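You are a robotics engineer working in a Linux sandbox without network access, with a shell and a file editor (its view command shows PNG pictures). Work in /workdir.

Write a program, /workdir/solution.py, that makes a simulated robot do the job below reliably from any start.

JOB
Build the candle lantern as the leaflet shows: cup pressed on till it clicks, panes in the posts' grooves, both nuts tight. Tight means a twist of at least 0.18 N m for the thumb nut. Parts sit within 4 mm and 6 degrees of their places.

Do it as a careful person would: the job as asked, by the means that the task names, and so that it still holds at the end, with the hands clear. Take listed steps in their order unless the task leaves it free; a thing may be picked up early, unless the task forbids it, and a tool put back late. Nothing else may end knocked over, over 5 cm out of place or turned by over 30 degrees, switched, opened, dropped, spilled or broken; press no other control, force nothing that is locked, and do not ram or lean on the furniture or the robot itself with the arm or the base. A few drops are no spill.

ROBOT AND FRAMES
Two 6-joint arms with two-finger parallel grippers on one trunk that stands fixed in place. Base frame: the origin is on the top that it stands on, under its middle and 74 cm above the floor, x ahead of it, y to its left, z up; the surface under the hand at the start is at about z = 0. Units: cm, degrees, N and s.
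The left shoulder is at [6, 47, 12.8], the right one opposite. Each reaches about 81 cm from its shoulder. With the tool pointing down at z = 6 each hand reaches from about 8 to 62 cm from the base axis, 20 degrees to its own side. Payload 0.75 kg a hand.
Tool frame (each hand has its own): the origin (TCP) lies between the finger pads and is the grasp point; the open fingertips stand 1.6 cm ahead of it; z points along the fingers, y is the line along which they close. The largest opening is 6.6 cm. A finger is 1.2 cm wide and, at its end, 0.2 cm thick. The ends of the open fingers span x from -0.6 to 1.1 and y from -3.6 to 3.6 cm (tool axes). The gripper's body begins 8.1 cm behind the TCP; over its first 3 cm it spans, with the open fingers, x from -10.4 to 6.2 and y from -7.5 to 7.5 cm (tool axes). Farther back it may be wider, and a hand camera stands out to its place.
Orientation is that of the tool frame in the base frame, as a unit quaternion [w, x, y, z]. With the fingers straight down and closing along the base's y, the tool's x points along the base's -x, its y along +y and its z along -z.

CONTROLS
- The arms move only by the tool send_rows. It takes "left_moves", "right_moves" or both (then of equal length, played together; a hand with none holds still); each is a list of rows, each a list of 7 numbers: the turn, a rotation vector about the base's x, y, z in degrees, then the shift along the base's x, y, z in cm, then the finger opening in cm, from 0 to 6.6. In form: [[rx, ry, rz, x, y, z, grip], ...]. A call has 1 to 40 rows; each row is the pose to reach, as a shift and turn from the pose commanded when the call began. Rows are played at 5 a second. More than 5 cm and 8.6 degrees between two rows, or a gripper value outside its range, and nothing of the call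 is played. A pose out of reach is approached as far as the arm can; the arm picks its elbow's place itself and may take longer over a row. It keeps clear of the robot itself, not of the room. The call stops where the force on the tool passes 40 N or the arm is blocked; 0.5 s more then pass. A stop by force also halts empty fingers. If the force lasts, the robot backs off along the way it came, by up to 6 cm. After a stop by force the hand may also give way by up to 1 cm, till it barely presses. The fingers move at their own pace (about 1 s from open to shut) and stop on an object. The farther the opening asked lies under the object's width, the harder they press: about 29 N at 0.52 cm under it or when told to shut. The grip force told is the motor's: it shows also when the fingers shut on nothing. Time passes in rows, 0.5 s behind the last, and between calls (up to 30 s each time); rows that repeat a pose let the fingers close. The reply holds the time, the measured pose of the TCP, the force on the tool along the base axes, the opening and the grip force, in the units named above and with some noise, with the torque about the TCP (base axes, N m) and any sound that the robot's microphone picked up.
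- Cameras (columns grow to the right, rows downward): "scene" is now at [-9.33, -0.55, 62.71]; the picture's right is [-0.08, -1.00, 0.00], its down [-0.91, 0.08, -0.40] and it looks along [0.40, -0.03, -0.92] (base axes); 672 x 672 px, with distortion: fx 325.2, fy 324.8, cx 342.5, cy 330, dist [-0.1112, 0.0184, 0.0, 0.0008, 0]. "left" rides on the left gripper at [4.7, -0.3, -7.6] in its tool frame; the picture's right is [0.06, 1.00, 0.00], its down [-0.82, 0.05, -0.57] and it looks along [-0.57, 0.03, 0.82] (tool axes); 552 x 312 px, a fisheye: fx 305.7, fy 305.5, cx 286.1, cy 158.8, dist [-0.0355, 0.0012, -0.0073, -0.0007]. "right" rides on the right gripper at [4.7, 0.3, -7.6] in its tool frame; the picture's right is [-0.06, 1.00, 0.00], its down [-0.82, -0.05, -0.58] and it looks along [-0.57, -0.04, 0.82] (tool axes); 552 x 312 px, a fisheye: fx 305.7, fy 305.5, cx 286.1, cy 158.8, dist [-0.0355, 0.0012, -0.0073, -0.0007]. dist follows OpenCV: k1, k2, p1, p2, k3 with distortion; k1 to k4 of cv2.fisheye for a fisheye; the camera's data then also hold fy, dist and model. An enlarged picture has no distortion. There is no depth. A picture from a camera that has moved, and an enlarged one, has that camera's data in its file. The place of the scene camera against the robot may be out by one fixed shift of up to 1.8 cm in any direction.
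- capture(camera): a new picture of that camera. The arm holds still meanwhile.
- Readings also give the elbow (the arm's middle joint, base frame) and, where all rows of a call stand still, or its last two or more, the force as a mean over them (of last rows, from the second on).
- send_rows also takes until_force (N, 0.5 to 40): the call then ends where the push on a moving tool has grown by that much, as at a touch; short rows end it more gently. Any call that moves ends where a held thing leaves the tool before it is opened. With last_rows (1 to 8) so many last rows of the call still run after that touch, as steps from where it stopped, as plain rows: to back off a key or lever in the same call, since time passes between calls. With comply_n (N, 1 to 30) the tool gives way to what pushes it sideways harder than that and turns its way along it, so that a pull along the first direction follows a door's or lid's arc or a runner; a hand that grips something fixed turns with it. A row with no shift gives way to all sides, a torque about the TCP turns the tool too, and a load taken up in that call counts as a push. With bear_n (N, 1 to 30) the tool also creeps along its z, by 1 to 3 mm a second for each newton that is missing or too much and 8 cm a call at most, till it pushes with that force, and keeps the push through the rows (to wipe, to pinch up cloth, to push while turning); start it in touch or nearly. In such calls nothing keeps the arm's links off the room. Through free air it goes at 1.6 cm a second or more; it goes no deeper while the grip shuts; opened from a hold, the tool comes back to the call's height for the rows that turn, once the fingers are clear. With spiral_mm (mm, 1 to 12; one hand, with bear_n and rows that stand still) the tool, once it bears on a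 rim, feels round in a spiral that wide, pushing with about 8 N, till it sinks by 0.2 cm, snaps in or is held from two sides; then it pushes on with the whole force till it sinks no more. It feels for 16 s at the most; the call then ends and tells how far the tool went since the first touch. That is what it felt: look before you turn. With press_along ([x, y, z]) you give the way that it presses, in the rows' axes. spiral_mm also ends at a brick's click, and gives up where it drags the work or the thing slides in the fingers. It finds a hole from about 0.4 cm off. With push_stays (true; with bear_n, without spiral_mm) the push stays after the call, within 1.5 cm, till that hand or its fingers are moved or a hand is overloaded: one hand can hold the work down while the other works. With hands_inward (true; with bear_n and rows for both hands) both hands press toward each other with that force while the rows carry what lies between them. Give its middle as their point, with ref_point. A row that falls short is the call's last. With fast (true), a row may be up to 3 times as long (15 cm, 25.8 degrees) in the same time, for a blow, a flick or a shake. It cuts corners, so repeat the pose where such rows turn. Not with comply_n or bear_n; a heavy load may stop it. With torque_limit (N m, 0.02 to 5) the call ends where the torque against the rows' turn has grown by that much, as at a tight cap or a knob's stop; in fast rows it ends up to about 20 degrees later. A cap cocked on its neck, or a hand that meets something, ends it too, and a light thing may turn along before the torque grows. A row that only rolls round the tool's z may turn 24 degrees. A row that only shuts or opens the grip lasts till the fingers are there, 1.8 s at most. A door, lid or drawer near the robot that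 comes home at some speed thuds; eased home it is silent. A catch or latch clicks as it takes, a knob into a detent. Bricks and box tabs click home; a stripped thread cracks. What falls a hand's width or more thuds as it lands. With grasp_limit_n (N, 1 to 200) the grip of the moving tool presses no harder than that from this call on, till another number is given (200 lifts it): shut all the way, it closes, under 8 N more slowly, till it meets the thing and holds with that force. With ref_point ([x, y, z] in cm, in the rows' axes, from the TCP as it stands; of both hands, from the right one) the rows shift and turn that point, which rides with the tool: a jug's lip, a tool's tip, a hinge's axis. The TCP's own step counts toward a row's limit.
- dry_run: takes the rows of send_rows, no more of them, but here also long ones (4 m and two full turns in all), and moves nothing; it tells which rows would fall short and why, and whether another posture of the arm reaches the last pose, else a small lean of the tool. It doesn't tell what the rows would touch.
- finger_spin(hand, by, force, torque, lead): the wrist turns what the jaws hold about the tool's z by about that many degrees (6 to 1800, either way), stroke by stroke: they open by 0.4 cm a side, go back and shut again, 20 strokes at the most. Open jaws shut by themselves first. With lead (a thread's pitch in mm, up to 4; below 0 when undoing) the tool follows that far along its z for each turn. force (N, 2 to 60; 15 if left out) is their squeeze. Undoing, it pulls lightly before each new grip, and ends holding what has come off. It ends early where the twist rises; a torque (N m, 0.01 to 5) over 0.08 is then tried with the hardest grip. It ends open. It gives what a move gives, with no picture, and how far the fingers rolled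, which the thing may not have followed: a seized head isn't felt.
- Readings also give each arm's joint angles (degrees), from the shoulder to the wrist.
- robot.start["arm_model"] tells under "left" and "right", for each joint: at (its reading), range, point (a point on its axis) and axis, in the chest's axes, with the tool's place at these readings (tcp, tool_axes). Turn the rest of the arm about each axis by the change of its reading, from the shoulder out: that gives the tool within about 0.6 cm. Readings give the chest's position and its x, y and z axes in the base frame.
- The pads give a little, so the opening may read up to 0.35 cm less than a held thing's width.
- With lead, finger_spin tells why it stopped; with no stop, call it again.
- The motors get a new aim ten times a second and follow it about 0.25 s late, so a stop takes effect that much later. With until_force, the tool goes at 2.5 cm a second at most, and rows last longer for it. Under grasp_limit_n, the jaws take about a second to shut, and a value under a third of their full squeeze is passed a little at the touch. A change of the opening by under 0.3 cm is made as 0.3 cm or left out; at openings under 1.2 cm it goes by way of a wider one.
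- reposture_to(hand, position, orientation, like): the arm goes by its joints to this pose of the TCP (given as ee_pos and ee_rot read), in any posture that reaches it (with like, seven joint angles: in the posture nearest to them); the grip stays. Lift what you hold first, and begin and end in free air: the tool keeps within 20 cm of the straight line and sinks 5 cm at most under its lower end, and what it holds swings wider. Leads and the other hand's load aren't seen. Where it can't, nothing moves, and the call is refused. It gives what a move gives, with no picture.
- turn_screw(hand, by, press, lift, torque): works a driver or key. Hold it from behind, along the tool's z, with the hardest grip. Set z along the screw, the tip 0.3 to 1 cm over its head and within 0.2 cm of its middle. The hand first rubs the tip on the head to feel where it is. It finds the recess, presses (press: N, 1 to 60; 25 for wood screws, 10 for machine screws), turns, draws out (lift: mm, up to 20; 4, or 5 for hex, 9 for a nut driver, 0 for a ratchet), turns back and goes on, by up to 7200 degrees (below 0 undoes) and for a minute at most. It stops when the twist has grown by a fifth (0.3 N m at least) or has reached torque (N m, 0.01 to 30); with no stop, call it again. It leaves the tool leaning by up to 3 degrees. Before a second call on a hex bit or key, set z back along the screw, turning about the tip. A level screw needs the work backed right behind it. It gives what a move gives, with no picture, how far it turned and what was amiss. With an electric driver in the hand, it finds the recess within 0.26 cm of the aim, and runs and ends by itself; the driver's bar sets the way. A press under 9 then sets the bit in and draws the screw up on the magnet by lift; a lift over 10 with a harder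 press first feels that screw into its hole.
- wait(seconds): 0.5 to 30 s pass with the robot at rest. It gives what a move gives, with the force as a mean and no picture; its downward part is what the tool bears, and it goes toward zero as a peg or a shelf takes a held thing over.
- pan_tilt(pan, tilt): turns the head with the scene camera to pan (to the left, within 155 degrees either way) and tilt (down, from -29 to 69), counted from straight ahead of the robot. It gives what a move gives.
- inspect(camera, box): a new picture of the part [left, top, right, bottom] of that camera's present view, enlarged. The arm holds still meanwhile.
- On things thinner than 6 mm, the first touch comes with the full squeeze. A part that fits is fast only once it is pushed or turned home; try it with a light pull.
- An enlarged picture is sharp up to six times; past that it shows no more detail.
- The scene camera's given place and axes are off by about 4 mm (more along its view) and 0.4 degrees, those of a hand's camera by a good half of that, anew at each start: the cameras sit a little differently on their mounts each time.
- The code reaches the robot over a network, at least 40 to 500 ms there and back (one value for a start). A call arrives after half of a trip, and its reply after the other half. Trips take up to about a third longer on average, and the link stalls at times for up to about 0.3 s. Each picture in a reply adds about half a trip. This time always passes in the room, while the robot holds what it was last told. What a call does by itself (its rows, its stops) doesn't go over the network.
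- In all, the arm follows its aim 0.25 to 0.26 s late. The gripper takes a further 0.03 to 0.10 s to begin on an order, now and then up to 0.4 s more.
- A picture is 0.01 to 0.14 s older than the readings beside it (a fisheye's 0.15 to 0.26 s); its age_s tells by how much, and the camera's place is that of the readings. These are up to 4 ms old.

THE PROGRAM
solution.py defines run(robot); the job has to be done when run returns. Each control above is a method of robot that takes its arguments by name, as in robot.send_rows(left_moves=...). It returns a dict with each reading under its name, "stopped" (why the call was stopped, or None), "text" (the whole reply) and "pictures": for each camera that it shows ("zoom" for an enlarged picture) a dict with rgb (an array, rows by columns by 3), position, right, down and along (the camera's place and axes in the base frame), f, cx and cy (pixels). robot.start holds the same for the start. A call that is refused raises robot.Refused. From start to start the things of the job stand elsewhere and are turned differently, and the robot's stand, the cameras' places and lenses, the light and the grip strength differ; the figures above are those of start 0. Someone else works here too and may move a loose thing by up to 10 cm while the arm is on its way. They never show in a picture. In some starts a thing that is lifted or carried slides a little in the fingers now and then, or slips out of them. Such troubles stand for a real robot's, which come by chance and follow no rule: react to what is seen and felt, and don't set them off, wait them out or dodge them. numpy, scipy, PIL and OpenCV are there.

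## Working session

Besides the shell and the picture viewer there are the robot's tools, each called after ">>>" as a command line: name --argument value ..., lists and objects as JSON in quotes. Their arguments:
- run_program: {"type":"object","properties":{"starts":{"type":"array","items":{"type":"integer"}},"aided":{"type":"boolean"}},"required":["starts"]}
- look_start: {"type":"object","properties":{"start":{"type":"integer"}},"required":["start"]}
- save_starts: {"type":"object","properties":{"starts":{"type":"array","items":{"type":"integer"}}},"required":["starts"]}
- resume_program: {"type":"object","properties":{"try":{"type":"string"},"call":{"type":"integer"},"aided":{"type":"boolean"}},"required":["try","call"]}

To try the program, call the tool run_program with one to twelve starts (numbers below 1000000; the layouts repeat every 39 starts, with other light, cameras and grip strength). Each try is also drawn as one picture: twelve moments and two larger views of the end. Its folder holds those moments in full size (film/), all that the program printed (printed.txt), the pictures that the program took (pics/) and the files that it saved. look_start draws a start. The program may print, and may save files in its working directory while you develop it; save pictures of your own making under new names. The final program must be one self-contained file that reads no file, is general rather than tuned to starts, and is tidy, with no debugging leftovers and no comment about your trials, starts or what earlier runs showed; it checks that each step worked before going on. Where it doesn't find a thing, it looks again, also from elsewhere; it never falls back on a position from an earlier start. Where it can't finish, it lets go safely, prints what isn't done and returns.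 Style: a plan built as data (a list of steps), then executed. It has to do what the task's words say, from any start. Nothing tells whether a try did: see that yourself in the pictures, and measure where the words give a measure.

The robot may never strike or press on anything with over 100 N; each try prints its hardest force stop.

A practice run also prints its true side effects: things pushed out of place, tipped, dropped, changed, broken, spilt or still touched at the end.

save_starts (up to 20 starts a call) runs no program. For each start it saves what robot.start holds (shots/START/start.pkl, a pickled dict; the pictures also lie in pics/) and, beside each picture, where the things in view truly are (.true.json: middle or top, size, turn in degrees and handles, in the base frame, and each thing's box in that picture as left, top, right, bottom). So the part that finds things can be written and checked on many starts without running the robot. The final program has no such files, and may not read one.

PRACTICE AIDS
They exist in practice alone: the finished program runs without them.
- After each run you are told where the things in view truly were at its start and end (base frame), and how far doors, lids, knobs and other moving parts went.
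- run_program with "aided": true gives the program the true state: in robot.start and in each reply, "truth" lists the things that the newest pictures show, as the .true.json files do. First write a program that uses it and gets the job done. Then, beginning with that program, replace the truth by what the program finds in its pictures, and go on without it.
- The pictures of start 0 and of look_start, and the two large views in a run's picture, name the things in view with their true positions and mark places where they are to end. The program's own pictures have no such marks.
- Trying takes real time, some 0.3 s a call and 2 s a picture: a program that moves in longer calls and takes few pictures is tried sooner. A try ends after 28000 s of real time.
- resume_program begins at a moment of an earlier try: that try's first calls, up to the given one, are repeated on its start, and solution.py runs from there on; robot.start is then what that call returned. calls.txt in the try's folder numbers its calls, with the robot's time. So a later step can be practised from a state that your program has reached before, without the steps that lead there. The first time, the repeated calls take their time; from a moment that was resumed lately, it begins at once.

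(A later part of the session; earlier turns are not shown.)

```bash
cd /workdir && cat src/i_hunt.py src/h_sight.py src/g_plan.py; cat harness.py; cat sol_dev.py
```

```text
# ---------------------------------------------------------------- finding a part that has fallen

def anyhow(part, shift, turn):
    """A part that may lie on other things can be out in every way."""
    return Loose(part, shift, turn, part.shape.bounds[0])


class Hunt:
    """Finds a part, however it lies: random poses are bred till they fill the patches of its colour in some views."""

    def __init__(self, sight, views, part):
        self.sight, self.views, self.part, self.random = sight, views, part, np.random.default_rng(0)
        shape, self.middle = part.shape, part.shape.bounds[0]
        self.hull = np.vstack(shape.corners) - self.middle
        self.filling = shape.filling[:24] - self.middle
        sizes = length(shape.edges[:, 3:6] - shape.edges[:, :3]) * shape.edges[:, 13]
        self.edges = shape.edges[np.searchsorted(np.cumsum(sizes) / sizes.sum(), (np.arange(72) + 0.5) / 72)]
        shares = (np.arange(72) * 0.618 % 1)[:, None]
        self.marks = self.edges[:, :3] * shares + self.edges[:, 3:6] * (1 - shares) - self.middle
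        self.layers = []
        for view in views:
            covered, tint = view.cover(sight.things, part.shape.clear), view.tint(part.kind.tint, sight.things)
            floor = view.on_level(np.argwhere(np.ones_like(covered))[:, ::-1], 0).reshape(*covered.shape, 3)
            layer = np.where(covered | (tint & ~sight.over_table(floor)), 0.4, tint).astype(np.float32)
            layer[[0, -1]] = layer[:, [0, -1]] = 0.4
            self.layers.append(layer)

    def lowest(self, axes):
        return -(axes[:, 2] @ self.hull.T).min(1)

    def seeds(self, view, layer, count=25000):
        """Middles and axes of likely stances, each with some point on a pixel of the part's colour."""
        random, free = self.random, cv2.erode((layer == 1).astype(np.uint8), np.ones((3, 3), np.uint8))
        pixels = np.argwhere(free)[:, ::-1]
        if len(pixels) < 10:
            return np.zeros((0, 3)), np.zeros((0, 3, 3))
        odd = random.random((3, count)) < [[0.6], [0.3], [0.35]]
        leans = np.where(odd[0], random.uniform(0, 120, count), random.choice([90, *self.part.kind.leans], count))
        rolls = 90 * random.integers(4, size=count) + odd[1] * random.uniform(-45, 45, count)
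        axes = Rotation.from_euler("ZYZ", np.c_[random.uniform(0, 360, count), leans, rolls], degrees=True).as_matrix()
        levers = np.einsum("nij,nj->ni", axes, random.choice(self.filling, count))
        heights = self.lowest(axes) + odd[2] * random.uniform(0, 3, count)
        middles = view.on_level(random.choice(pixels, count), heights + levers[:, 2]) - levers
        near = length((middles - self.part.place)[:, :2]) < 40
        return middles[near], axes[near]

    def fill(self, middles, axes):
        points = middles[:, None] + self.filling @ axes.transpose(0, 2, 1)
        return np.mean([view.read(layer, points).mean(1) for view, layer in zip(self.views, self.layers)], 0)

    def outline(self, middles, axes, blur):
        """How well the edges that face the cameras lie on the pictures' edges."""
        turned, scores = axes.transpose(0, 2, 1), []
        points, ways = middles[:, None] + self.marks @ turned, unit(self.edges[:, 3:6] - self.edges[:, :3]) @ turned
        for view in self.views:
            sights = view.camera.place - points
            one, other = [np.sum(sights * (self.edges[:, k:k + 3] @ turned), -1) > 0 for k in (6, 9)]
            shown = np.where(self.edges[:, 12] > 0, one != other, one | other)
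            scores.append(np.sum(view.edge_scores(*view.normals(points, ways), blur) * shown, 1) / shown.sum(1).clip(1))
        return np.mean(scores, 0)

    def distinct(self, middles, axes, scores, count):
        """The best poses that are unlike each other and do not lie within other things."""
        kept, others = [], [thing for thing in self.sight.things if isinstance(thing, Part)]
        spans = np.einsum("nij,j,nkj->nik", axes, self.part.shape.bounds[1], axes).reshape(-1, 9)
        marks = np.c_[middles, spans / 2]
        for k in np.argsort(-scores)[:1500]:
            if len(kept) < count and np.all(length(marks[kept] - marks[k]) > 1.2):
                points = middles[k] + self.filling @ axes[k].T
                if all(np.mean(thing.shape.distances(apply(inv(thing.pose), points)) < 0) < 0.25 for thing in others):
                    kept.append(k)
        return middles[kept], axes[kept]

    def poses(self):
        """The few likeliest poses."""
        middles, axes = map(np.concatenate, zip(*map(self.seeds, self.views, self.layers)))
        middles, axes = self.distinct(middles, axes, self.fill(middles, axes), 60)
        for stride, blur in ((1.0, 8), (0.8, 8), (0.6, 8), (0.5, 4), (0.35, 4), (0.25, 4), (0.15, 2)) * bool(len(axes)):
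            steps = stride * self.random.standard_normal((len(axes), 40, 6)) * [1, 1, 0.6, 0.1, 0.1, 0.1]
            steps[:, 0] = 0
            middles = (middles[:, None] + steps[..., :3]).reshape(-1, 3)
            axes = Rotation.from_rotvec(steps[..., 3:].reshape(-1, 3)).as_matrix() @ np.repeat(axes, 40, 0)
            middles[:, 2] = np.maximum(middles[:, 2], self.lowest(axes))
            scores = (self.fill(middles, axes) + self.outline(middles, axes, blur)).reshape(-1, 40)
            best = 40 * np.arange(len(scores)) + scores.argmax(1)
            middles, axes = self.distinct(middles[best], axes[best], scores.max(1), 6 if blur == 2 else 40)
        return [pose(middle, turn) @ pose(-self.middle) for middle, turn in zip(middles, axes)]

    def find(self, arm, sighted):
        """Put the part where it fits best, maybe near a pose at which it has been sighted; gives whether it is found."""
        part, lost_at, ranked = self.part, self.part.pose, []
        for part.pose in sighted + self.poses():
            fit = Fit(self.views, [part], [anyhow(part, 0.5, 4)], self.sight.screens()).search(800, 2)
            fill = self.fill(apply(part.pose, self.middle)[None], part.pose[None, :3, :3])[0]
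            log('hunt', part.name, round(fit.quality(), 2), round(fill, 2), round(fit.seen[part]), apply(part.pose, self.middle), lean_of(part.pose).round())
            ranked.append((fit.quality() + fill, part.pose))
        score, part.pose = max(ranked, key=lambda item: item[0], default=(0, lost_at))
        if score > 1.0:
            rolls = [part.pose @ flat(0, 0, turn) for turn in ((0, 30, -30) if part.kind is CORNER_POST else (0,))]
            self.sight.likeliest(self.views, [part], rolls, lambda: anyhow(part, 0.3, 4))
            if self.sight.measure(arm, self.views, [part], [anyhow(part, 0.4, 3)]):
                return True
        part.pose = lost_at
        return False


# ---------------------------------------------------------------- looking

def on_table(body, shift, turn):
    """A thing that stands flat may be out along the table and about the vertical only."""
    return Loose(body, (shift, shift, 0), (0, 0, 0 if body.kind.round and abs(body.pose[2, 2]) > 0.9 else turn))


def outline_points(bodies):
    return np.vstack([apply(body.pose, body.shape.cloud[::3]) for body in bodies])


class Sight:
    """Takes pictures, and corrects the poses of things, hands and cameras by them."""

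    GOOD = 0.5  # the least quality of a fit that is believed

    def __init__(self, rig, things):
        self.rig, self.things = rig, things
        pictures = rig.robot.start["pictures"]
        self.lenses = {name: Lens(pictures[name]) for name in ("scene", "left", "right")}
        self.head = Body("scene camera", None, camera_pose(pictures["scene"]))
        self.table = None

    def view(self, arm=None, points=None):
        """A picture from an arm's camera, or else the scene camera; enlarged around points where they are given."""
        name, camera = (arm.side, arm.camera) if arm else ("scene", self.head)
        if points is None:
            picture = self.rig.robot.capture(camera=name)["pictures"][name]
        else:
            lens = self.lenses[name]
            pixels = lens.project(apply(inv(camera.pose), points))
            low, high = pixels.min(0), pixels.max(0)
            side = int(np.clip((high - low).max() + 24, lens.size.max() / 6, lens.size.min()))
            corner = np.clip((low + high - side) / 2, 0, lens.size - side).astype(int)
            box = [*corner.tolist(), *(corner + side).tolist()]
            picture = self.rig.robot.inspect(camera=name, box=box)["pictures"]["zoom"]
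        if arm:
            arm.stand(arm.linkage.sharpen(arm.joints, camera_pose(picture) @ inv(arm.mount)))
        return View(picture, camera, () if arm else self.rig.bodies())

    def turn_head(self, pan, tilt):
        self.rig.note(self.rig.robot.pan_tilt(pan=pan, tilt=tilt))
        self.head.pose = camera_pose(self.rig.robot.capture(camera="scene")["pictures"]["scene"])

    def screens(self):
        return [thing for thing in self.things if thing.name != "mast"]

    def measure(self, arm, views, bodies, loose, least=GOOD, rest=0.0):
        """Fit bodies to the views, with the arm's hand loose too.

        A fit that is poorer than least for the first body, or than rest for the others, changes nothing and gives None.
        """
        if arm:
            loose = [Loose(arm.hand, doubt=arm.linkage.expect(arm.joints)), *loose]
        fit = Fit(views, bodies, loose, self.screens()).search()
        if fit.quality(bodies[0]) < least or fit.quality(*bodies[1:]) < rest:
            for item in loose:
                item.undo()
            return None
        if arm:
            root = loose[0].root
            arm.linkage.learn(arm.joints, arm.hand.pose, root @ fit.doubt[:6, :6] @ root.T)
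            arm.stand(arm.joints)
        return fit

    def likeliest(self, views, bodies, places, loosen):
        """Of some poses that the first body may have on its parent, take the one that fits best; gives its quality."""
        part, ranked = bodies[0], []
        for part.local in places:
            ranked.append((Fit(views, bodies, [loosen()], self.screens()).search(600, 2).quality(), part.local))
        quality, part.local = max(ranked, key=lambda item: item[0])
        return quality

    def find_fingers(self, arm, views):
        """Correct the place of a hand's camera by where it sees the open fingers."""
        fingers = Body("fingers", finger_outline(), parent=arm.hand)
        arm.camera.local = arm.mount
        return Fit(views, [fingers], [Loose(arm.camera, 0.2, 0.25)]).search().quality()

    def find_table(self, view):
        """Note the table's outline, and the leaflet that stands on it."""
        rims = [view.on_level(patch, 0)[:, :2] for patch in view.patches(view.tint("grey", self.things))]
        rims = [rim for rim in rims if np.all(np.abs(np.median(rim, 0) - (40, 0)) < (32, 62))]
        if not rims:
            raise Trouble("the table is not to be seen")
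        self.table = ConvexHull(np.vstack(rims)).equations
        for sheet in view.patches(view.tint("white", self.things))[:1]:
            corners = sheet[np.argmax(sheet @ np.transpose(CORNERS), 0)]
            site = least_squares(lambda site: (view.project(apply(flat(*site), LEAFLET)) - corners).ravel(),
                                 (60, 10, 0), loss="soft_l1").x
            self.things.append(Body("leaflet", leaflet_shape(), flat(*site)))

    def over_table(self, places, margin=0.0):
        return np.all(places[..., :2] @ self.table[:, :2].T + self.table[:, 2] < -margin, -1)

    def guesses(self, view, bodies, lean, count=14):
        """Poses at which a part, at a lean and with its load, fills a patch of its colour that is not accounted for."""
        kind, covered = bodies[0].kind, view.cover(self.things)
        patches = [(kind.shape.filling, kind.tint)]
        if stock := [body for body in bodies[1:] if body.rack]:
            points = np.vstack([apply(body.local, body.shape.filling[:32]) for body in stock])
            patches.append((points[points[:, 2] > 7], stock[0].kind.tint))
        patches = [(points, np.where(covered, 0.3, view.tint(tint, self.things))) for points, tint in patches]
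        free = patches[0][1] == 1
        period, stance = 360 if lean % 180 else kind.period, kind.resting(rot(lean * X))
        yaws = [0] if period == 15 else np.arange(-period / 2, period / 2, 15 if lean else 6)
        cloud = apply(stance, kind.shape.cloud)[:, :2]
        middle, half = (cloud.max(0) + cloud.min(0)) / 2, np.ptp(cloud, axis=0) / 2
        step = np.clip(half.max() / 6, 0.5, 2.0) * (0.5 if kind is STRAP else 1)
        places = np.mgrid[-12:72:step, -70:70:step, 0:1].reshape(3, -1).T
        places = places[view.shows(places) & self.over_table(places, 2.0)]
        rim = oblong(*half + 0.9, 0.8, *middle)
        rim = np.concatenate(np.linspace(rim, np.roll(rim, 1, 0), 6, endpoint=False))
        found = []
        for yaw in yaws:
            turned, outer = flat(0, 0, yaw) @ stance, apply(flat(0, 0, yaw), rim)
            likely = places[view.read(free, places[:, None] + apply(turned, kind.shape.filling[:6])).sum(1) > 1]
            in_front = 0.1 + ((likely - view.camera.place)[:, :2] @ outer[:, :2].T < 0)
            fills = [view.read(layer, likely[:, None] + apply(turned, points)).mean(1) for points, layer in patches]
            scores = np.mean(fills, 0) - np.sum(view.read(free, likely[:, None] + outer) * in_front, 1) / in_front.sum(1)
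            found += [(scores[k], *likely[k, :2], yaw) for k in np.argsort(-scores)[:300] if scores[k] > 0.45]
        frames, standing = [], [thing for thing in self.things if isinstance(thing, Part)]
        for score, x, y, yaw in sorted(found, reverse=True):
            frame = flat(x, y, yaw)
            if any(length((x, y) - other[:2, 3]) < 2.2 and abs(wrap(yaw - yaw_of(other), period)) < 15 + lean / 9
                   for _, other in frames):
                continue
            if (self.over_table(apply(frame, oblong(*half, 0, *middle))).all()
                    and all(gap(kind.shape, frame @ stance, thing.shape, thing.pose) > -1.0 for thing in standing)):
                frames.append((score, frame))
                if len(frames) == count:
                    break
        return [(score, frame @ stance) for score, frame in frames]

    def find(self, arm, view, bodies, leans):
        """Look in a view for a part and what rides on it; a small one is made sure of in an enlarged picture."""
        part, before, found = bodies[0], bodies[0].pose, []
        for lean in leans:
            ranked = []
            for score, frame in self.guesses(view, bodies, lean):
                turns = 0 if lean else round((yaw_of(before) - yaw_of(frame)) / part.kind.period)
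                part.pose = frame @ flat(0, 0, turns * part.kind.period)
                quality = Fit([view], bodies, [on_table(part, 0.8, 3 + lean / 15)], self.screens()).search(800, 2).quality()
                if quality > 0.42:
                    log(part.name, lean, round(score, 2), round(quality, 2), part.place[:2], yaw_of(part.pose).round())
< truncated lines 254-281 >
...      loose.undo()
        return shown < 0.5 or fit.quality() > 0.45

    def find_head(self, anchors):
        """Correct the scene camera's height and lean by how the large things stand on the table."""
        views = [self.view(None, outline_points([anchor])) for anchor in anchors]
        for _ in range(3):
            loose = [Loose(self.head, (0, 0, 0.8), (0.5, 0.5, 0)), *[on_table(anchor, 1, 1) for anchor in anchors]]
            fit = Fit(views, anchors, loose, self.screens()).refine((6, 4, 3, 2, 1.5, 1))
        return fit.quality()

    def find_grooves(self, view, post):
        """Of a post's four ways round, take the one whose grooves the picture shows; gives whether that is news."""
        first, shown = post.local, []
        for turn in range(0, 360, 90):
            post.local = first @ flat(0, 0, turn)
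            fit = Fit([view], [post], [Loose(post, 0.05, 0.5)], self.screens()).refine((2, 1.5, 1))
            shown.append(fit.support[post] - 0.35 * fit.seen[post])
        post.local = first @ flat(0, 0, 90 * np.argmax(shown))
        log('grooves', np.array(shown), yaw_of(post.pose))
        return np.argmax(shown) > 0


# ---------------------------------------------------------------- free space

def box_around(shape, frame):
    middle, half = shape.bounds
    return np.r_[apply(frame, middle), np.abs(frame[:3, :3]) @ half]


class Space:
    """Where one arm may go among the things as they stand, with a load that may slide down by sag."""

    def __init__(self, arm, things, opening=None, sag=0.0):
        self.arm, self.linkage = arm, arm.linkage
        riding = [thing for thing in things if thing is arm.held]
        self.load = [(thing.shape, thing.local @ pose(-drop * Z)) for thing in riding for drop in {0.0, sag}]
        self.hand = arm.hand.shape if opening is None else hand_shape(round(opening, 1))
        self.fixed = [(thing.shape, thing.pose) for thing in things if thing not in (*riding, arm.hand, *arm.limbs)]
        self.boxes = np.array([box_around(*item) for item in self.fixed])
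        self.own = np.array([thing is arm.pedestal for thing in things if thing not in (*riding, arm.hand, *arm.limbs)])

    def distance(self, shape, frame, skip=False):
        box = box_around(shape, frame)
        near = np.all(np.abs(self.boxes[:, :3] - box[:3]) < self.boxes[:, 3:] + box[3:] + FAR, 1) & ~np.array(skip)
        return min([FAR] + [gap(shape, frame, *self.fixed[k]) for k in np.flatnonzero(near)])

    def clearance(self, joints, table=True):
        """How near the arm and its load come to anything, up to FAR."""
        if joints is None:
            return -FAR
        tool = self.linkage.real(joints)
        moving = [(self.hand, tool), *[(shape, tool @ local) for shape, local in self.load]]
        result = min(self.distance(shape, frame) for shape, frame in moving)
        for limb, frame in zip(self.arm.limbs, self.linkage.limb_poses(joints)):
            result = min(result, self.distance(limb.shape, frame, self.own) - 0.5)
        if table:
            result = min(result, *[apply(frame, shape.cloud)[:, 2].min() for shape, frame in moving])
        return result

    def open_between(self, start, end, margin):
        count = self.linkage.rows_for(start, end, 1.6)
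        shares = np.arange(1, count + 1) / (count + 1)
        order = np.argsort(np.arange(count) * 0.618 % 1)
        return all(self.clearance(start + (end - start) * share) >= margin for share in shares[order])

    def column(self, joints, way):
        """A posture and those beyond it along a way, as far as the arm can go without coming nearer to things."""
        nodes, tool, room = [joints], self.linkage.real(joints), self.clearance(joints)
        least = min(room, 1.0) - (1.0 if room < 0 and way is Z else 0.15)
        for rise in (1.5, 3, 5, 7.5, 10, 13, 16, 20) if way is Z else (1.5, 3, 5):
            above = self.linkage.solve(shifted(tool, rise * way))
            if (tool[2, 3] + rise * way[2] > 38 or self.clearance(above) < least or abs(above[5] - joints[5]) > 45
                    or not self.open_between(nodes[-1], above, least)):
                break
            nodes.append(above)
        return nodes

    def way_out(self, joints):
        """Postures that lead into the open: straight up or, where the arm cannot rise, aslant."""
        upward = self.column(joints, Z)
        if self.clearance(upward[-1]) > 0.6 or self.clearance(joints) < -0.2:
            return upward
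        ways = [unit(rot(heading * Z) @ X + slope * Z) for slope in (1, 0.1) for heading in range(0, 360, 30)]
        return max([upward, *(self.column(joints, way) for way in ways)], key=lambda nodes: self.clearance(nodes[-1]))

    def span(self, path):
        places = [np.r_[self.linkage.told(joints)[:3, 3], joints[3:] / 8] for joints in path]
        return length(np.diff(places, axis=0)).sum()

    def stopover(self, start, target, random):
        """A posture near start, rather toward target, with the fingers pointing much the same way; or None."""
        joints = start + (target - start) * random.choice([0, random.random()])
        step = random.normal((0, -4, 0, 0, 0, 0), (10, 10, 14, 0, 7, 20)) * random.choice([0.4, 1.0])
        joints = joints + step - step[1:3].sum() * np.eye(6)[4]
        tools = [self.linkage.told(posture) for posture in (joints, start, target)]
        places, leans = np.abs([tool[:3, 3] for tool in tools]), [180 - lean_of(tool) for tool in tools]
        if (self.linkage.allowed(joints) and self.linkage.joints_told(tools[0], self.linkage.STRETCH) is not None
                and np.all(places[0] < np.max([*places[1:], (50, 48, 38)], 0)) and leans[0] < max(20, *leans[1:])):
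            return joints
        return None

    def route(self, goal):
        """Postures that lead from where the arm is to the goal posture, as clear of everything as may be."""
        random, ends = np.random.default_rng(0), (self.arm.joints, goal)
        columns = [self.way_out(joints) for joints in ends]
        for margin, tries in ((2.3, 120), (1.7, 250), (1.1, 500), (0.5, 700)):
            trees = [[column[:k + 1] for k, joints in enumerate(column) if self.clearance(joints) > margin]
                     for column in columns]
            pairs = sorted(product(*trees), key=lambda pair: self.span(pair[0] + pair[1][::-1]))
            for attempt in range(tries if pairs else 0):
                for there, back in pairs:
                    if self.open_between(there[-1], back[-1], margin):
                        return self.straighten(there + back[::-1], margin)
                side, pairs = attempt % 2, []
                branch = trees[side][random.integers(len(trees[side]))]
                joints = self.stopover(branch[-1], ends[1 - side], random)
                if self.clearance(joints) > margin and self.open_between(branch[-1], joints, margin):
                    trees[side].append(branch + [joints])
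                    nearest = sorted(trees[1 - side], key=lambda other: length((other[-1] - joints)[:3]))[:3]
                    pairs = [(trees[side][-1], other)[::1 - 2 * side] for other in nearest]
        raise Trouble(f"the {self.arm.side} arm has no free way")

    def straighten(self, path, margin):
        """Leave out the postures that a path can do without, and its start."""
        roomy, kept = [self.clearance(joints) > margin for joints in path], [0]
        while kept[-1] < len(path) - 1:
            at = kept[-1]
            kept.append(next(k for k in range(len(path) - 1, at, -1) if k == at + 1 or (
                roomy[at] and roomy[k] and self.open_between(path[at], path[k], margin))))
        return [path[k] for k in kept[1:]]
"""dev only: logging, checkpoints, truth"""
from dev import *
import dev,os,traceback
LOG=open('log.txt','w') if not os.getcwd().rstrip('/').endswith('workdir') else sys.stdout
LIMIT=[2000,6]; TROUBLES=[]
class Abort(BaseException): pass
class Counted:
    def __init__(s,robot,n=0): s.__dict__.update(r=robot,n=n,truth=None,last=None,t=0,pic=None)
    def __getattr__(s,k):
        a=getattr(s.r,k)
        if k in('start','Refused'): return a
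        def f(**kw):
            if s.n>=LIMIT[0] or (len(TROUBLES)>=LIMIT[1] and len(set(TROUBLES[-LIMIT[1]:]))==1): log('ABORT'); raise Abort()
            s.__dict__['n']+=1; r=a(**kw); s.__dict__['last']=r
            if r.get('truth'):
                s.__dict__['truth']=r['truth']
                if k in('capture','inspect'): print(json.dumps([s.n,[(t['name'],t['centre'],t['yaw'],t['tilt'],t['foot_top_z']) for t in r['truth']]]),file=open('truth.txt','a'))
            if 't' in r: s.__dict__['t']=r['t']
            if 'left_grip_width' in r: print(s.n,r['t'],k,len(kw.get('left_moves') or kw.get('right_moves') or []),*[x for a in('left','right') if a+'_moves' in kw for x in(a[0],r[a+'_ee_pos'],r[a+'_grip_width'],r[a+'_grip_force'],r[a+'_ft_force'],r[a+'_moment'],kw[a+'_moves'][-1][-1])],int(time.time()),file=open('raw.txt','a'))
            if r.get('stopped'): log('STOPPED',r['stopped'])
            extra=[l for l in r['text'].split('\n') if not l.startswith(('stops so far','t:','left_','right_','chest','head pan','left joints allow','right joints allow','taken','truth'))] if k not in('capture','inspect') else []
            if extra: log('EXTRA',extra,[k for k in r if not k.startswith(('left_','right_','chest','head')) and k not in('t','text','pictures','stopped','truth')])
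            return r
        return f
R=[None]; LAST={}
def log(*a):
    print('[%d %.0fs]'%((R[0].n,R[0].t) if R[0] else (0,0)),*a,file=LOG,flush=True)
dev.log=log
def fmt(T): return '(%.2f %.2f %.2f y%.1f l%.1f)'%(*T[:3,3],yaw_of(T),lean_of(T))
_measure=Sight.measure
def measure(self,arm,views,bodies,loose,*a,**k):
    t=time.process_time(); h0=arm.hand.pose if arm else None; fits=[]
    _undo=Loose.undo; shots=[]
    def draw():
        if not shots: shots.append([overlay(v,bodies,self.screens()) for v in views])
    def undo(s): draw(); _undo(s)
    _q=Fit.quality
    def q(s,*b): fits[:]=[s]; return _q(s,*b)
    Loose.undo=undo; Fit.quality=q
    try: f=_measure(self,arm,views,bodies,loose,*a,**k)
    finally: Loose.undo=_undo; Fit.quality=_q
    draw(); os.makedirs('ov',exist_ok=True); mont(shots[0],len(views),'ov/%04d.jpg'%R[0].n)
    log('look',arm.side[0] if arm else '-','OK' if f else 'FAIL',' '.join('%s %.2f/%d'%(b.name[:6],fits[0].quality(b),fits[0].seen[b]) for b in bodies[:4]),'| hand',offset(arm.hand.pose,h0) if arm else '',
        *['| %s %s'%(l.body.name,offset(l.frame(),(l.first if l.body.parent is None else l.body.parent.pose@l.first)@l.pivot)) for l in loose[:2]],'%.1fs'%(time.process_time()-t))
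    return f
Sight.measure=measure
def wrap_robot(robot,n=0): R[0]=Counted(robot,n); return R[0]
KINDS={k.name:k for k in list(globals().values()) if isinstance(k,Kind)}
class Pk(pickle.Pickler):
    def persistent_id(s,o):
        if isinstance(o,Kind): return ('kind',o.name)
        if isinstance(o,Counted): return ('robot','')
        if isinstance(o,Shape):
            for k in KINDS.values():
                if k.shape is o: return ('shape',k.name)
        if isinstance(o,Seat): return ('seat',o.name)
def seats_of(plan):
    out={}
    for step in plan:
        for a in step[2:]:
            for s in a if isinstance(a,list) else [a]:
                if isinstance(s,Seat): out[s.name]=s
    return out
def save(b,plan,number,tag=''):
    with open('state_%d.pkl'%R[0].n,'wb') as f: Pk(f).dump((b,{n:(s.part,s.turn) for n,s in seats_of(plan).items()},plan[number][0],R[0].n))
    log('=====',plan[number][0],tag,'cpu %.0f'%time.process_time(),'rss',__import__('resource').getrusage(0).ru_maxrss//1024,time.strftime('%H:%M'))
def load(robot,path):
    plan=make_plan(); seats=seats_of(plan); c=wrap_robot(robot) if robot else None
    class Up(pickle.Unpickler):
        def persistent_load(s,p): return {'kind':lambda:KINDS[p[1]],'shape':lambda:KINDS[p[1]].shape,'robot':lambda:c,'seat':lambda:seats[p[1]]}[p[0]]()
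    b,st,name,n=Up(open('/workdir/runs/'+path,'rb')).load()
    for k,(part,turn) in st.items(): seats[k].part,seats[k].turn=part,turn
    if robot:
        c.__dict__['n']=n
        for a in b.arms:
            if a.side+'_ee_pos' in robot.start: assert np.abs(a.linkage.read(robot.start,a.side)-a.joints).max()<1,'wrong call'
    if os.path.exists('/workdir/upgrade.py'): exec(open('/workdir/upgrade.py').read(),{**globals(),'b':b,'plan':plan})
    return b,plan,[s[0] for s in plan].index(name)
def show_truth(*names):
    for t in R[0].truth or []:
        if any(n in t['name'] for n in names): log('   truth',t['name'],t['centre'],t['yaw'],t['tilt'],t['foot_top_z'])
_nudge=Rig.nudge
VERBOSE=[0]
def nudge(self,arm,goal,point,shift):
    b=apply(arm.hand.pose,point); _nudge(self,arm,goal,point,shift); a=apply(arm.hand.pose,point)
    if VERBOSE[0]: log('   nudge',shift,'gone',a-b,'miss',apply(goal,point)-a,offset(goal,arm.hand.pose)[3:],'F',arm.force)
Rig.nudge=nudge
def _print(*a): log('PRINT',*a); print(*a); TROUBLES.append(str(a))
dev.print=_print
def main(robot,path=None,until=None,strict=False,at=None):
    if path:
        b,plan,first=load(robot,path)
        if at: first=[s[0] for s in plan].index(at)
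    else: b,plan,first=Builder(wrap_robot(robot)),make_plan(),0
    number,setbacks=first,0
    while number<len(plan):
        step=plan[number]
        save(b,plan,number)
        LAST.update(seats=seats_of(plan),plan=plan)
        if until and step[0].startswith(until): LAST['until']=1; return b
        if step[0]=='press the cup on' and not setbacks:
            for p in b.parts(): log('   map',p.name,fmt(p.pose))
        try: ok=carry_out(b,step,*([1] if strict else []))
        except Setback as e:
            _print('SETBACK',e); setbacks+=1; ok=setbacks<5
            if ok: number=[s[1] for s in plan].index(Builder.install); continue
        except Abort: print('aborted:',step[0]); return b
        except Exception: log(traceback.format_exc()); raise
        if not ok:
            if not strict: carry_out(b,("let go",Builder.give_up),1)
            print('not done:',step[0]); return b
        number+=1
    log('BUILT'); print('built in %.0f s'%R[0].t); return b
NAMES={'lantern base':BASE,'beeswax candle':CANDLE,'corner post':CORNER_POST,'glass pane':GLASS,'top frame':TOP_FRAME,'copper hood':HOOD,'strap handle':STRAP,'candle cup':CUP,'thumb nut':NUT}
import sys; sys.path.insert(0,'/workdir')
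def run(robot):
    import harness as H
    H.cv2.setNumThreads(1); H.LIMIT[:]=1750,5
    b=H.main(robot,until='check the lantern')
    nuts=[s for s in H.LAST['seats'].values() if s.swing]
    if len(nuts)==2 and H.LAST.get('until'):
        for seat in nuts:
            arm,span=b.reach_nut(seat); b.wind_up(arm,seat,0.25); H.log('VERIFY',H.np.array(b.twist(arm,span,0.2)[0]))
        print('finished',H.carry_out(b,H.LAST['plan'][-1],2))
```

View /workdir/runs/089_start207/film.png

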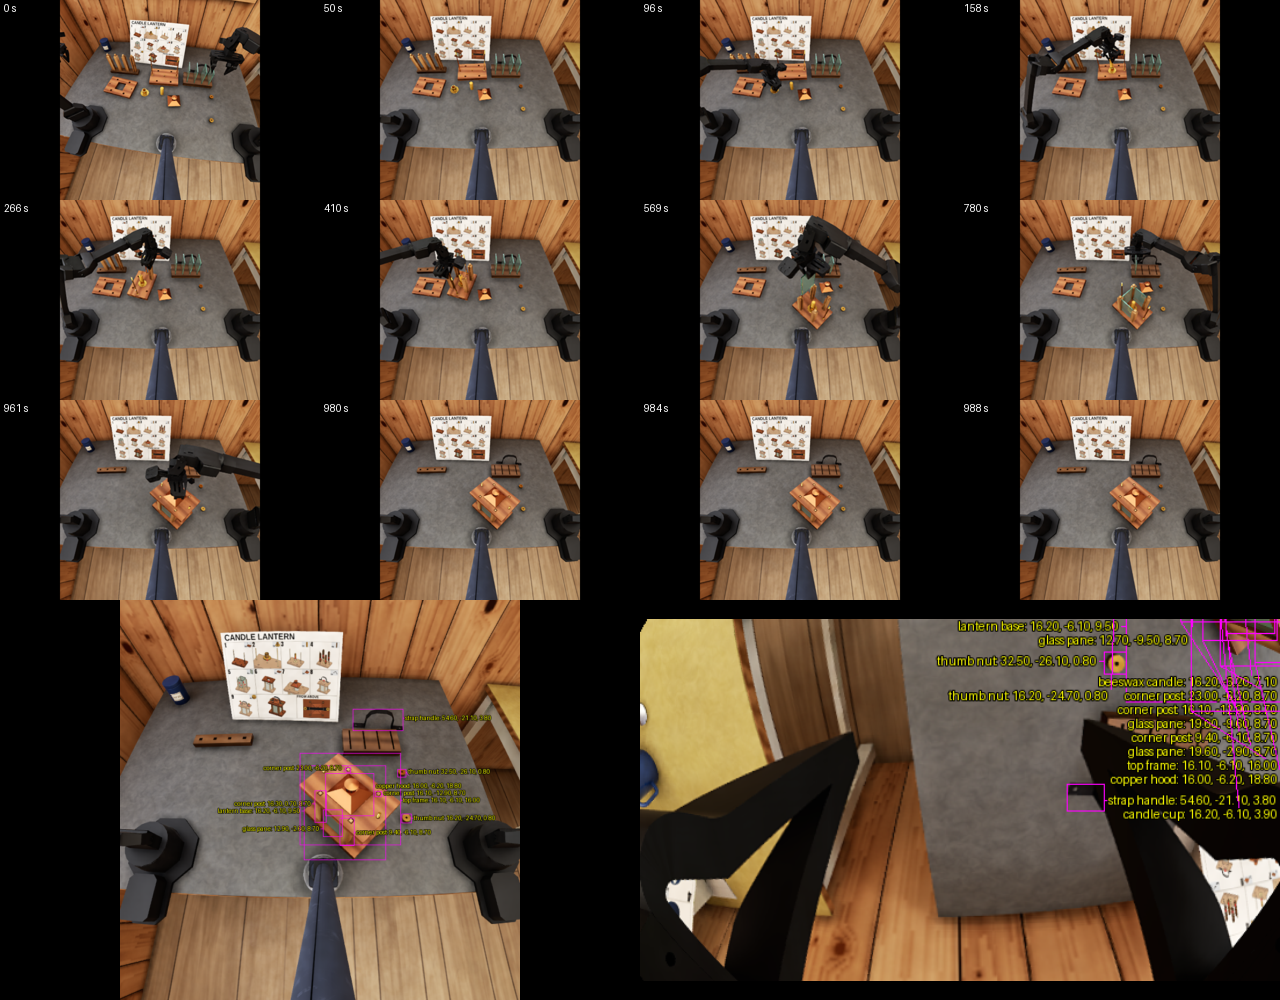

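```bash
cd /workdir && cat src/l_build.py | sed -n 1,330p
```

```text
# ---------------------------------------------------------------- building

class Swing(NamedTuple):
    """The arm that turns a nut, its hand's heading on the base in the middle of a stroke, and the stroke's roll."""

    arm: Arm
    heading: float
    span: int


class Seat:
    """A part's place on the base or in a rack, and the heights over it at which the part has to find its way in."""

    def __init__(self, name, kind, frame, entries, guides=(), thread=0.0, rack=None):
        self.name, self.kind, self.frame, self.entries, self.rack = name, kind, frame, entries, rack
        self.thread = thread  # how far over the seat a thread may stop the part
        self.guides = guides  # other seats, each with a point of its part that leads into this one
        self.part, self.turn = None, np.eye(4)
        self.swing = None     # how a nut in it is turned
        self.rise = entries[0] + 1.0

    def stretch(self, arm, sites):
        """How far an arm has to stretch over the seat, with the base at a site or at each of many."""
        height = self.kind.depth + max(self.rise, self.kind.overlap + 0.8)
        points = np.c_[apply(self.frame, self.kind.points) + height * Z, np.ones(len(self.kind.points))]
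        return arm.linkage.stretch(np.swapaxes(sites @ points.T, -1, -2)[..., :3]).min(-1)


ORDER = (CUP, CANDLE, CORNER_POST, GLASS, TOP_FRAME, HOOD, STRAP, NUT)
PROBES = 0.09 * np.array([(0, 0, 0), (0, 0, 0), (0, 1, 0), (0, -1, 0), (1, 0, 0), (-1, 0, 0), (1, 1, 0), (-1, -1, 0)])
TIGHT = 0.23   # the twist, in N m and with the wrist's friction, that a tight nut resists
FIRM = 0.28    # the twist that a nut is given, if the fingers do not slip first
THREAD = 0.65  # how far over the strap a nut meets its thread
SHORT = 0.09   # and how far over it a nut waits for the other
AJAR = 3.4     # the opening in which the fingers go back round a nut


def movable(thing):
    return isinstance(thing, Part) and thing.kind in SMALL and thing.parent is None


class Builder(Mover):

    def __init__(self, robot):
        super().__init__(robot)
        self.filled, self.stopped_over = [], False
        self.under_way = None, None, None  # the arm, the seat and the part

    def spare(self, kind):
        """The known parts of a kind that are not built in yet."""
        return [part for part in self.parts(kind) if all(seat.part is not part for seat in self.filled)]

    def lift_for(self, part):
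        if part.parent is self.base:
            clear = {CUP: 0, CANDLE: 6.5, CORNER_POST: 5.0, GLASS: 18.0, HOOD: 0}.get(part.kind, ROD_TOP + 1.0)
            return max(2.5, clear - part.place[2])
        return super().lift_for(part)

    # ------------------------------------------------------------ a site for the base

    def arms_for(self, seat, site=None):
        """The arms that reach a seat at a site and, for a part that cannot stand on the table, also its rack."""
        racked = [part for part in self.spare(seat.kind) if part.parent in self.parts(POST_RACK, PANE_RACK)]
        return [arm for arm in self.arms if (site is None or seat.stretch(arm, site) < Linkage.STRETCH)
                and all(arm.linkage.stretch(part.place + 12 * Z) < 62 for part in racked)]

    def site_costs(self, sites, seats):
        """For each site: how hard the arms must stretch, and how many parts would have to change hands."""
        costs = np.zeros(len(sites))
        for seat in seats:
            parts, options = self.spare(seat.kind), [np.full(len(sites), np.inf)]
            for arm in self.arms_for(seat):
                stretch = seat.stretch(arm, sites)
                strain = np.where((stretch > 35) & (stretch < 58.7), 0.4 * (stretch - 57.5).clip(0), np.inf)
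                handed = parts and all(arm.linkage.stretch(part.place + 6 * Z) > 58 for part in parts)
                options.append(strain + bool(handed) * (3.0 if seat.kind is TOP_FRAME else 1.2))
            costs += np.min(options, 0)
        return costs

    def reaches(self, site, seats):
        """Whether the hands have room at all these seats with the base at a site."""
        start, self.base.pose = self.base.pose, site
        loose = [part for part in self.parts() if part.kind in SMALL and part.parent is None]
        try:
            for seat in seats:
                tools = [site @ seat.frame @ flat(0, 0, turn) @ grip for grip in seat.kind.grips(0)
                         for turn in ([0] if len(seat.kind.holds) > 4 else np.arange(0, 360, seat.kind.period))]
                spaces = [self.space(arm, loose + self.rig.bodies(), opening=seat.kind.opening)
                          for arm in self.arms_for(seat, site)]
                if not any(self.grip_cost(space, seat.kind, tool, seat.rise) < np.inf for space in spaces for tool in tools):
                    return False
            return True
        finally:
            self.base.pose = start

    def sites(self, seats):
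        """Sites from which the seats can be filled, those that make the least work first."""
        others = [thing for thing in self.things if thing not in self.rig.bodies() and not thing.rides_on(self.base)]
        grid = np.mgrid[16:42:1.5, -24:24:1.0, 15:180:15].reshape(3, -1).T
        costs = self.site_costs(np.array([flat(*site) for site in grid]), seats)
        costs += (length(grid[:, :2] - self.base.place[:2]) / 100 + (19 - grid[:, 0]).clip(0) / 10
                  + np.abs(wrap(grid[:, 2] - yaw_of(self.base.pose), 180)) / 400)
        for k, thing in product(np.flatnonzero(costs < np.inf), others):
            room = gap(BASE.shape, flat(*grid[k]), thing.shape, thing.pose) if costs[k] < np.inf else FAR
            costs[k] += (FAR - room) / 20 if room > (1.4 if movable(thing) else 2.5) else 1.0 if movable(thing) else np.inf
        taken = []
        for k in np.argsort(costs)[:np.sum(costs < np.inf)]:
            if all(length((grid[k] - other) * [1, 1, 0.1]) > 2.5 for other in taken):
                taken.append(grid[k])
                yield flat(*grid[k])

    def best_carry(self, site, loose):
        """The carry to a site that needs the fewest of the loose parts cleared away: its cost, itself and those."""
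        best = np.inf, None, None
        hemmed = [part for part in loose if length(part.place - site[:3, 3]) < 26
                  and not any(self.takes(arm, part, part.pose, site) for arm in self.arms)
                  and any(self.takes(arm, part, part.pose, flat(99, 0)) for arm in self.arms)]
        for carry in Carry.options(self, site):
            blocking = list(dict.fromkeys(carry.in_the_way() + hemmed))
            cost = len(blocking) + carry.lift / 5
            if cost < best[0] and set(blocking) <= set(loose) and carry.find_holds(blocking):
                best = cost, carry, blocking
        return best

    def choose_carry(self, sites, seats):
        """Of the first few sites that the base can be carried to, the best: cost, carry and what is in its way."""
        carries, loose = [], [part for part in self.parts() if movable(part) and self.gets_at(part)]
        for count, site in enumerate(sites):
            cost, carry, blocking = self.best_carry(site, loose) if self.reaches(site, seats) else (np.inf, None, None)
            if carry:
                carries.append((cost + self.site_costs(site[None], seats)[0] + count / 20, carry, blocking))
            if len(carries) == 4 or count == 24:
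                break
        return min(carries, key=lambda item: item[0], default=(np.inf, None, None))

    def place_base(self, seats):
        """Bring the base to where the hands can fill these seats from straight above, or to a stop on the way."""
        cost, carry, blocking = self.choose_carry(self.sites(seats), seats)
        stops = sorted((flat(*stop) for stop in product((20, 24, 28, 32), (-4, 1, 6, 11), (60, 90, 120))),
                       key=lambda stop: length(offset(stop, flat(25, 3, 80)) * [1, 1, 0, 0, 0, 0.2]))
        if cost > 5 and not self.stopped_over:
            self.stopped_over = True
            cost, carry, blocking = min((cost, carry, blocking), self.choose_carry(stops, []), key=lambda item: item[0])
        if not carry:
            raise Trouble("the base cannot be brought within reach")
        log('CARRY', round(cost, 1), carry.site[:2, 3], yaw_of(carry.site).round(), round(carry.turn), carry.lift, list(carry.holds.values()), [b.name for b in blocking])
        for part in sorted(blocking, key=lambda part: -part.kind.height):
            wanted = [arm for seat in seats if seat.kind is part.kind for arm in self.arms_for(seat, carry.site)]
            nearest = min(wanted or [self.glazier()], key=lambda arm: length(part.place - arm.linkage.shoulder))
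            self.shift(part, nearest, carry.poses)
        self.park()
        self.carry_base(carry)
        self.audit()

    def make_room(self):
        """Move the tall parts that the posts would keep the hands from."""
        posts = Body("posts", rack_shape(SOCKET + 1.1, SOCKET + 1.1, BOARD + POST + TENON), self.base.pose)
        for part in filter(movable, self.parts(STRAP, HOOD)):
            if not part.fallen() and not self.gets_at(part, [posts]) and self.gets_at(part):
                self.shift(part, self.glazier())

    # ------------------------------------------------------------ putting a part in

    def pose_of(self, seat):
        """A seat's pose in the room, shifted and turned along with the parts that lead into it."""
        frame = seat.frame
        if seat.guides and all(guide.part for guide, _ in seat.guides):
            drawn = np.array([apply(guide.frame @ guide.turn, point) for guide, point in seat.guides])
            found = np.array([apply(guide.part.local, point) for guide, point in seat.guides])
            turn = np.degrees(np.cross(unit(drawn[1] - drawn[0]), unit(found[1] - found[0]))[2])
            frame = moved(frame, np.r_[(found - drawn).mean(0)[:2], 0, 0, 0, turn])
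        return (seat.rack or self.base).pose @ frame @ seat.turn

    def shaky(self, parts):
        """Parts of the lantern or in a rack, as loose as they sit there."""
        play = {CORNER_POST: (0.03, 1.5), TOP_FRAME: (0.04, 0.2), HOOD: (0.05, 0.5), STRAP: (0.06, 0.4), NUT: (0.03, 0)}
        leaning = [Loose(part, 0.02, (1.5, 0.1, 0.1), axes=part.pose[:3, :3])
                   for part in parts if part.parent is self.pane_rack]
        return leaning + [Loose(part, (shift, shift, 0.02), (0.1, 0.1, turn))
                          for part in parts if part.kind in play for shift, turn in [play[part.kind]]]

    def work_views(self, arm, part, holder):
        deck = self.deck if self.deck.parent is holder else holder
        return [self.sight.view(arm), self.sight.view(None, outline_points([part, deck]))]

    def look_at_work(self, arm, part, slack, views=None, rack=None):
        """Fit a part, held or put in, and the lantern or a rack to pictures from the hand and from the head."""
        holder = rack or self.base
        others = [other for other in self.family(holder) if other is not part]
        views = views or self.work_views(arm, part, holder)
        for _ in range(2):
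            loose = [self.in_hand(arm, slack) if part is arm.held else Loose(part, 0.15 * slack, 1.5 * slack),
                     on_table(holder, 0.15 * slack, 0.5 * slack), *self.shaky(others)]
            if self.sight.measure(arm, views, [part, *others], loose, least=0.4, rest=0.4):
                return
            self.sight.measure(None, views, others, [on_table(holder, 0.8, 3)])
        raise Trouble(f"the {part.name} or the {holder.name} is not where it should be")

    def hardest(self, seats):
        """Of the seats that are still empty, the one that is hardest to reach."""
        return max((seat for seat in seats if seat.part is None), key=lambda seat: min(
            [seat.stretch(arm, self.base.pose) for arm in self.arms_for(seat)] or [0]))

    def take(self, way, seat):
        seat.turn = inv(self.base.pose @ seat.frame) @ way.goal
        self.under_way = way.arm, seat, way.part
        self.pick(way)

    def fetch(self, seats, stage):
        """Get a part for one of the seats into a hand that reaches that seat.

        Where no hand has a way, the base is stood elsewhere for the rest of the stage, or the part is brought nearer.
        """
        kind = seats[0].kind
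        self.search(*LARGE)
        self.tidy_up(kind)
        self.search(*LARGE, *[kind] * (not self.spare(kind)))
        self.stopped_over = False
        for _ in range(5):
            seat, parts = self.hardest(seats), self.spare(kind)
            parts = [part for part in parts if part.parent is self.base] or parts
            if not parts or self.missing(BASE):
                raise Trouble(f"no {kind.name if self.base in self.things else 'base'} is to be seen")
            way = cheapest(self.way(part, self.base.pose @ seat.frame, seat.rise) for part in parts)
            if way:
                log('WAY', seat.name, way.arm.side, round(way.cost, 1))
                return self.take(way, seat)
            rest = [seat for seat in stage if seat.part is None]
            if not self.reaches(self.base.pose, rest) and self.deck.parent is not self.base:
                self.place_base(rest)
            elif self.arms_for(seat, self.base.pose) and parts[0].parent is None:
                self.shift(*min(product(parts, self.arms_for(seat, self.base.pose)),
                                key=lambda pair: pair[1].linkage.stretch(pair[0].place)))
        raise Trouble(f"there is no way to bring the {kind.name} to its seat")

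    def swung(self, arm, seat):
        """How far any corner of the held part has moved in the fingers since it was last seen."""
        part, loose = arm.held, self.in_hand(arm, 2.5)
        fit = Fit(self.work_views(arm, part, seat.rack or self.base), [part], [loose], self.sight.screens()).search()
        way = length(apply(part.local, part.shape.cloud) - apply(loose.first, part.shape.cloud)).max()
        log('swung', round(way, 2), round(fit.quality(), 2), offset(part.local, loose.first))
        loose.undo()
        return way if fit.quality() > 0.4 else np.inf

    def insert(self, arm, seat):
        """Lower the held part through the seat's entries, feeling for them, until it rests."""
        rig, part = self.rig, arm.held

        def tool(height, shift=np.zeros(3)):
            return self.pose_of(seat) @ pose(shift + height * Z) @ inv(part.local)

        for _ in range(3):
            self.bring(arm, self.pose_of(seat) @ pose(seat.rise * Z))
            reached = all(arm.linkage.solve(tool(height), Linkage.STRETCH + 0.4) is not None for height in (0, seat.rise))
            if reached and self.sunk(part) < 0.55 * part.kind.overlap:
                break
            self.grip_anew(arm)
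        self.hover(arm, [tool(seat.rise + more) for more in (0.8, 0)])
        self.look_at_work(arm, part, 1.0, rack=seat.rack)
        rig.slide(arm, tool(seat.entries[0] + 0.7), 0.5)
        for entry in seat.entries:
            for probe in PROBES:
                if rig.creep(arm, tool(entry + 0.5), part.local[:3, 3], 0.4) > 0.6:
                    raise Trouble(f"the {part.name} meets something on its way in")
                self.look_at_work(arm, part, 0.4, rack=seat.rack)
                left = rig.creep(arm, tool(entry - 0.45, probe), part.local[:3, 3])
                if 0.15 <= left < 0.9 and part.kind is TOP_FRAME:
                    rig.rub(arm, tool(entry), 0.22, 3.0)
                    left = rig.creep(arm, tool(entry - 0.45), part.local[:3, 3])
                log('entry', entry, left, offset(part.pose, self.pose_of(seat)))
                if left < 0.15:
                    break
                rig.slide(arm, tool(entry + 1.0), 0.5)
            else:
                raise Trouble(f"the {part.name} does not go in")
        if part.kind in (GLASS, STRAP) and self.swung(arm, seat) > 0.45:
            raise Trouble(f"a corner of the {part.name} has caught")
        rig.creep(arm, tool(min(0.5 + seat.thread, entry - 0.4)), part.local[:3, 3], 0.8, 12)
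        left = rig.creep(arm, tool(-0.6), part.local[:3, 3], 0.2)
        log('seated', left - 0.6, offset(part.pose, self.pose_of(seat)))

    def click_home(self, arm):
        """Press the held part down, harder and harder, till it clicks."""
        rig, joints = self.rig, arm.joints
        for force in (8, 13, 18, 22, 26, 29, 31):
            if "snap" in rig.heard or rig.push(arm, joints, force):
                break
            log('press', force, arm.force, arm.hand.place - arm.linkage.real(joints)[:3, 3], arm.joints - joints)
        rig.ease(arm)
        if "snap" not in rig.heard:
            raise Trouble(f"the {arm.held.name} does not click")

    def install(self, seats, stage):
        """Fill one of these seats; stage are all the seats that are filled with the base at one site."""
        arm, seat, part = self.under_way
        if all(seat.part for seat in seats):
            return
        if part not in self.parts() or part.parent not in (self.base, arm.hand):
            self.under_way = None, None, None
            self.fetch(seats, stage)
        elif not arm.held and not self.sits(seat, part):
            way = self.way(part, self.base.pose @ seat.frame, seat.rise)
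            if not way:
                raise Trouble(f"there is no way to take the {part.name} out again")
            self.take(way, seat)
        arm, seat, part = self.under_way
        if arm.held:
            self.rig.heard = ""
            self.insert(arm, seat)
            if seat.kind is CUP:
                self.click_home(arm)
                part.pose = self.pose_of(seat)
            self.release(arm, self.base)
            views = self.work_views(arm, part, self.base)
            if not self.sits(seat, part):
                places = [part.local, inv(self.base.pose) @ self.pose_of(seat) @ pose(THREAD * seat.thread * Z)]
                self.sight.likeliest(views, [part], places, lambda: Loose(part, 0.15, 1.5))
            self.look_at_work(arm, part, 1.0, views)
        log('DONE', seat.name, offset(part.pose, self.pose_of(seat)))
        if not self.sits(seat, part):
            raise Trouble(f"the {part.name} does not sit right")
        seat.part, self.under_way = part, (None, None, None)
        self.filled.append(seat)

    def sits(self, seat, part, screwed=False):
        miss = offset(part.pose, self.pose_of(seat))
        miss[2] -= np.clip(miss[2], 0, 0 if screwed else seat.thread)
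        return length(miss[:3]) < 0.35 and length(miss[3:5] if part.kind.round else miss[3:]) < 5
```

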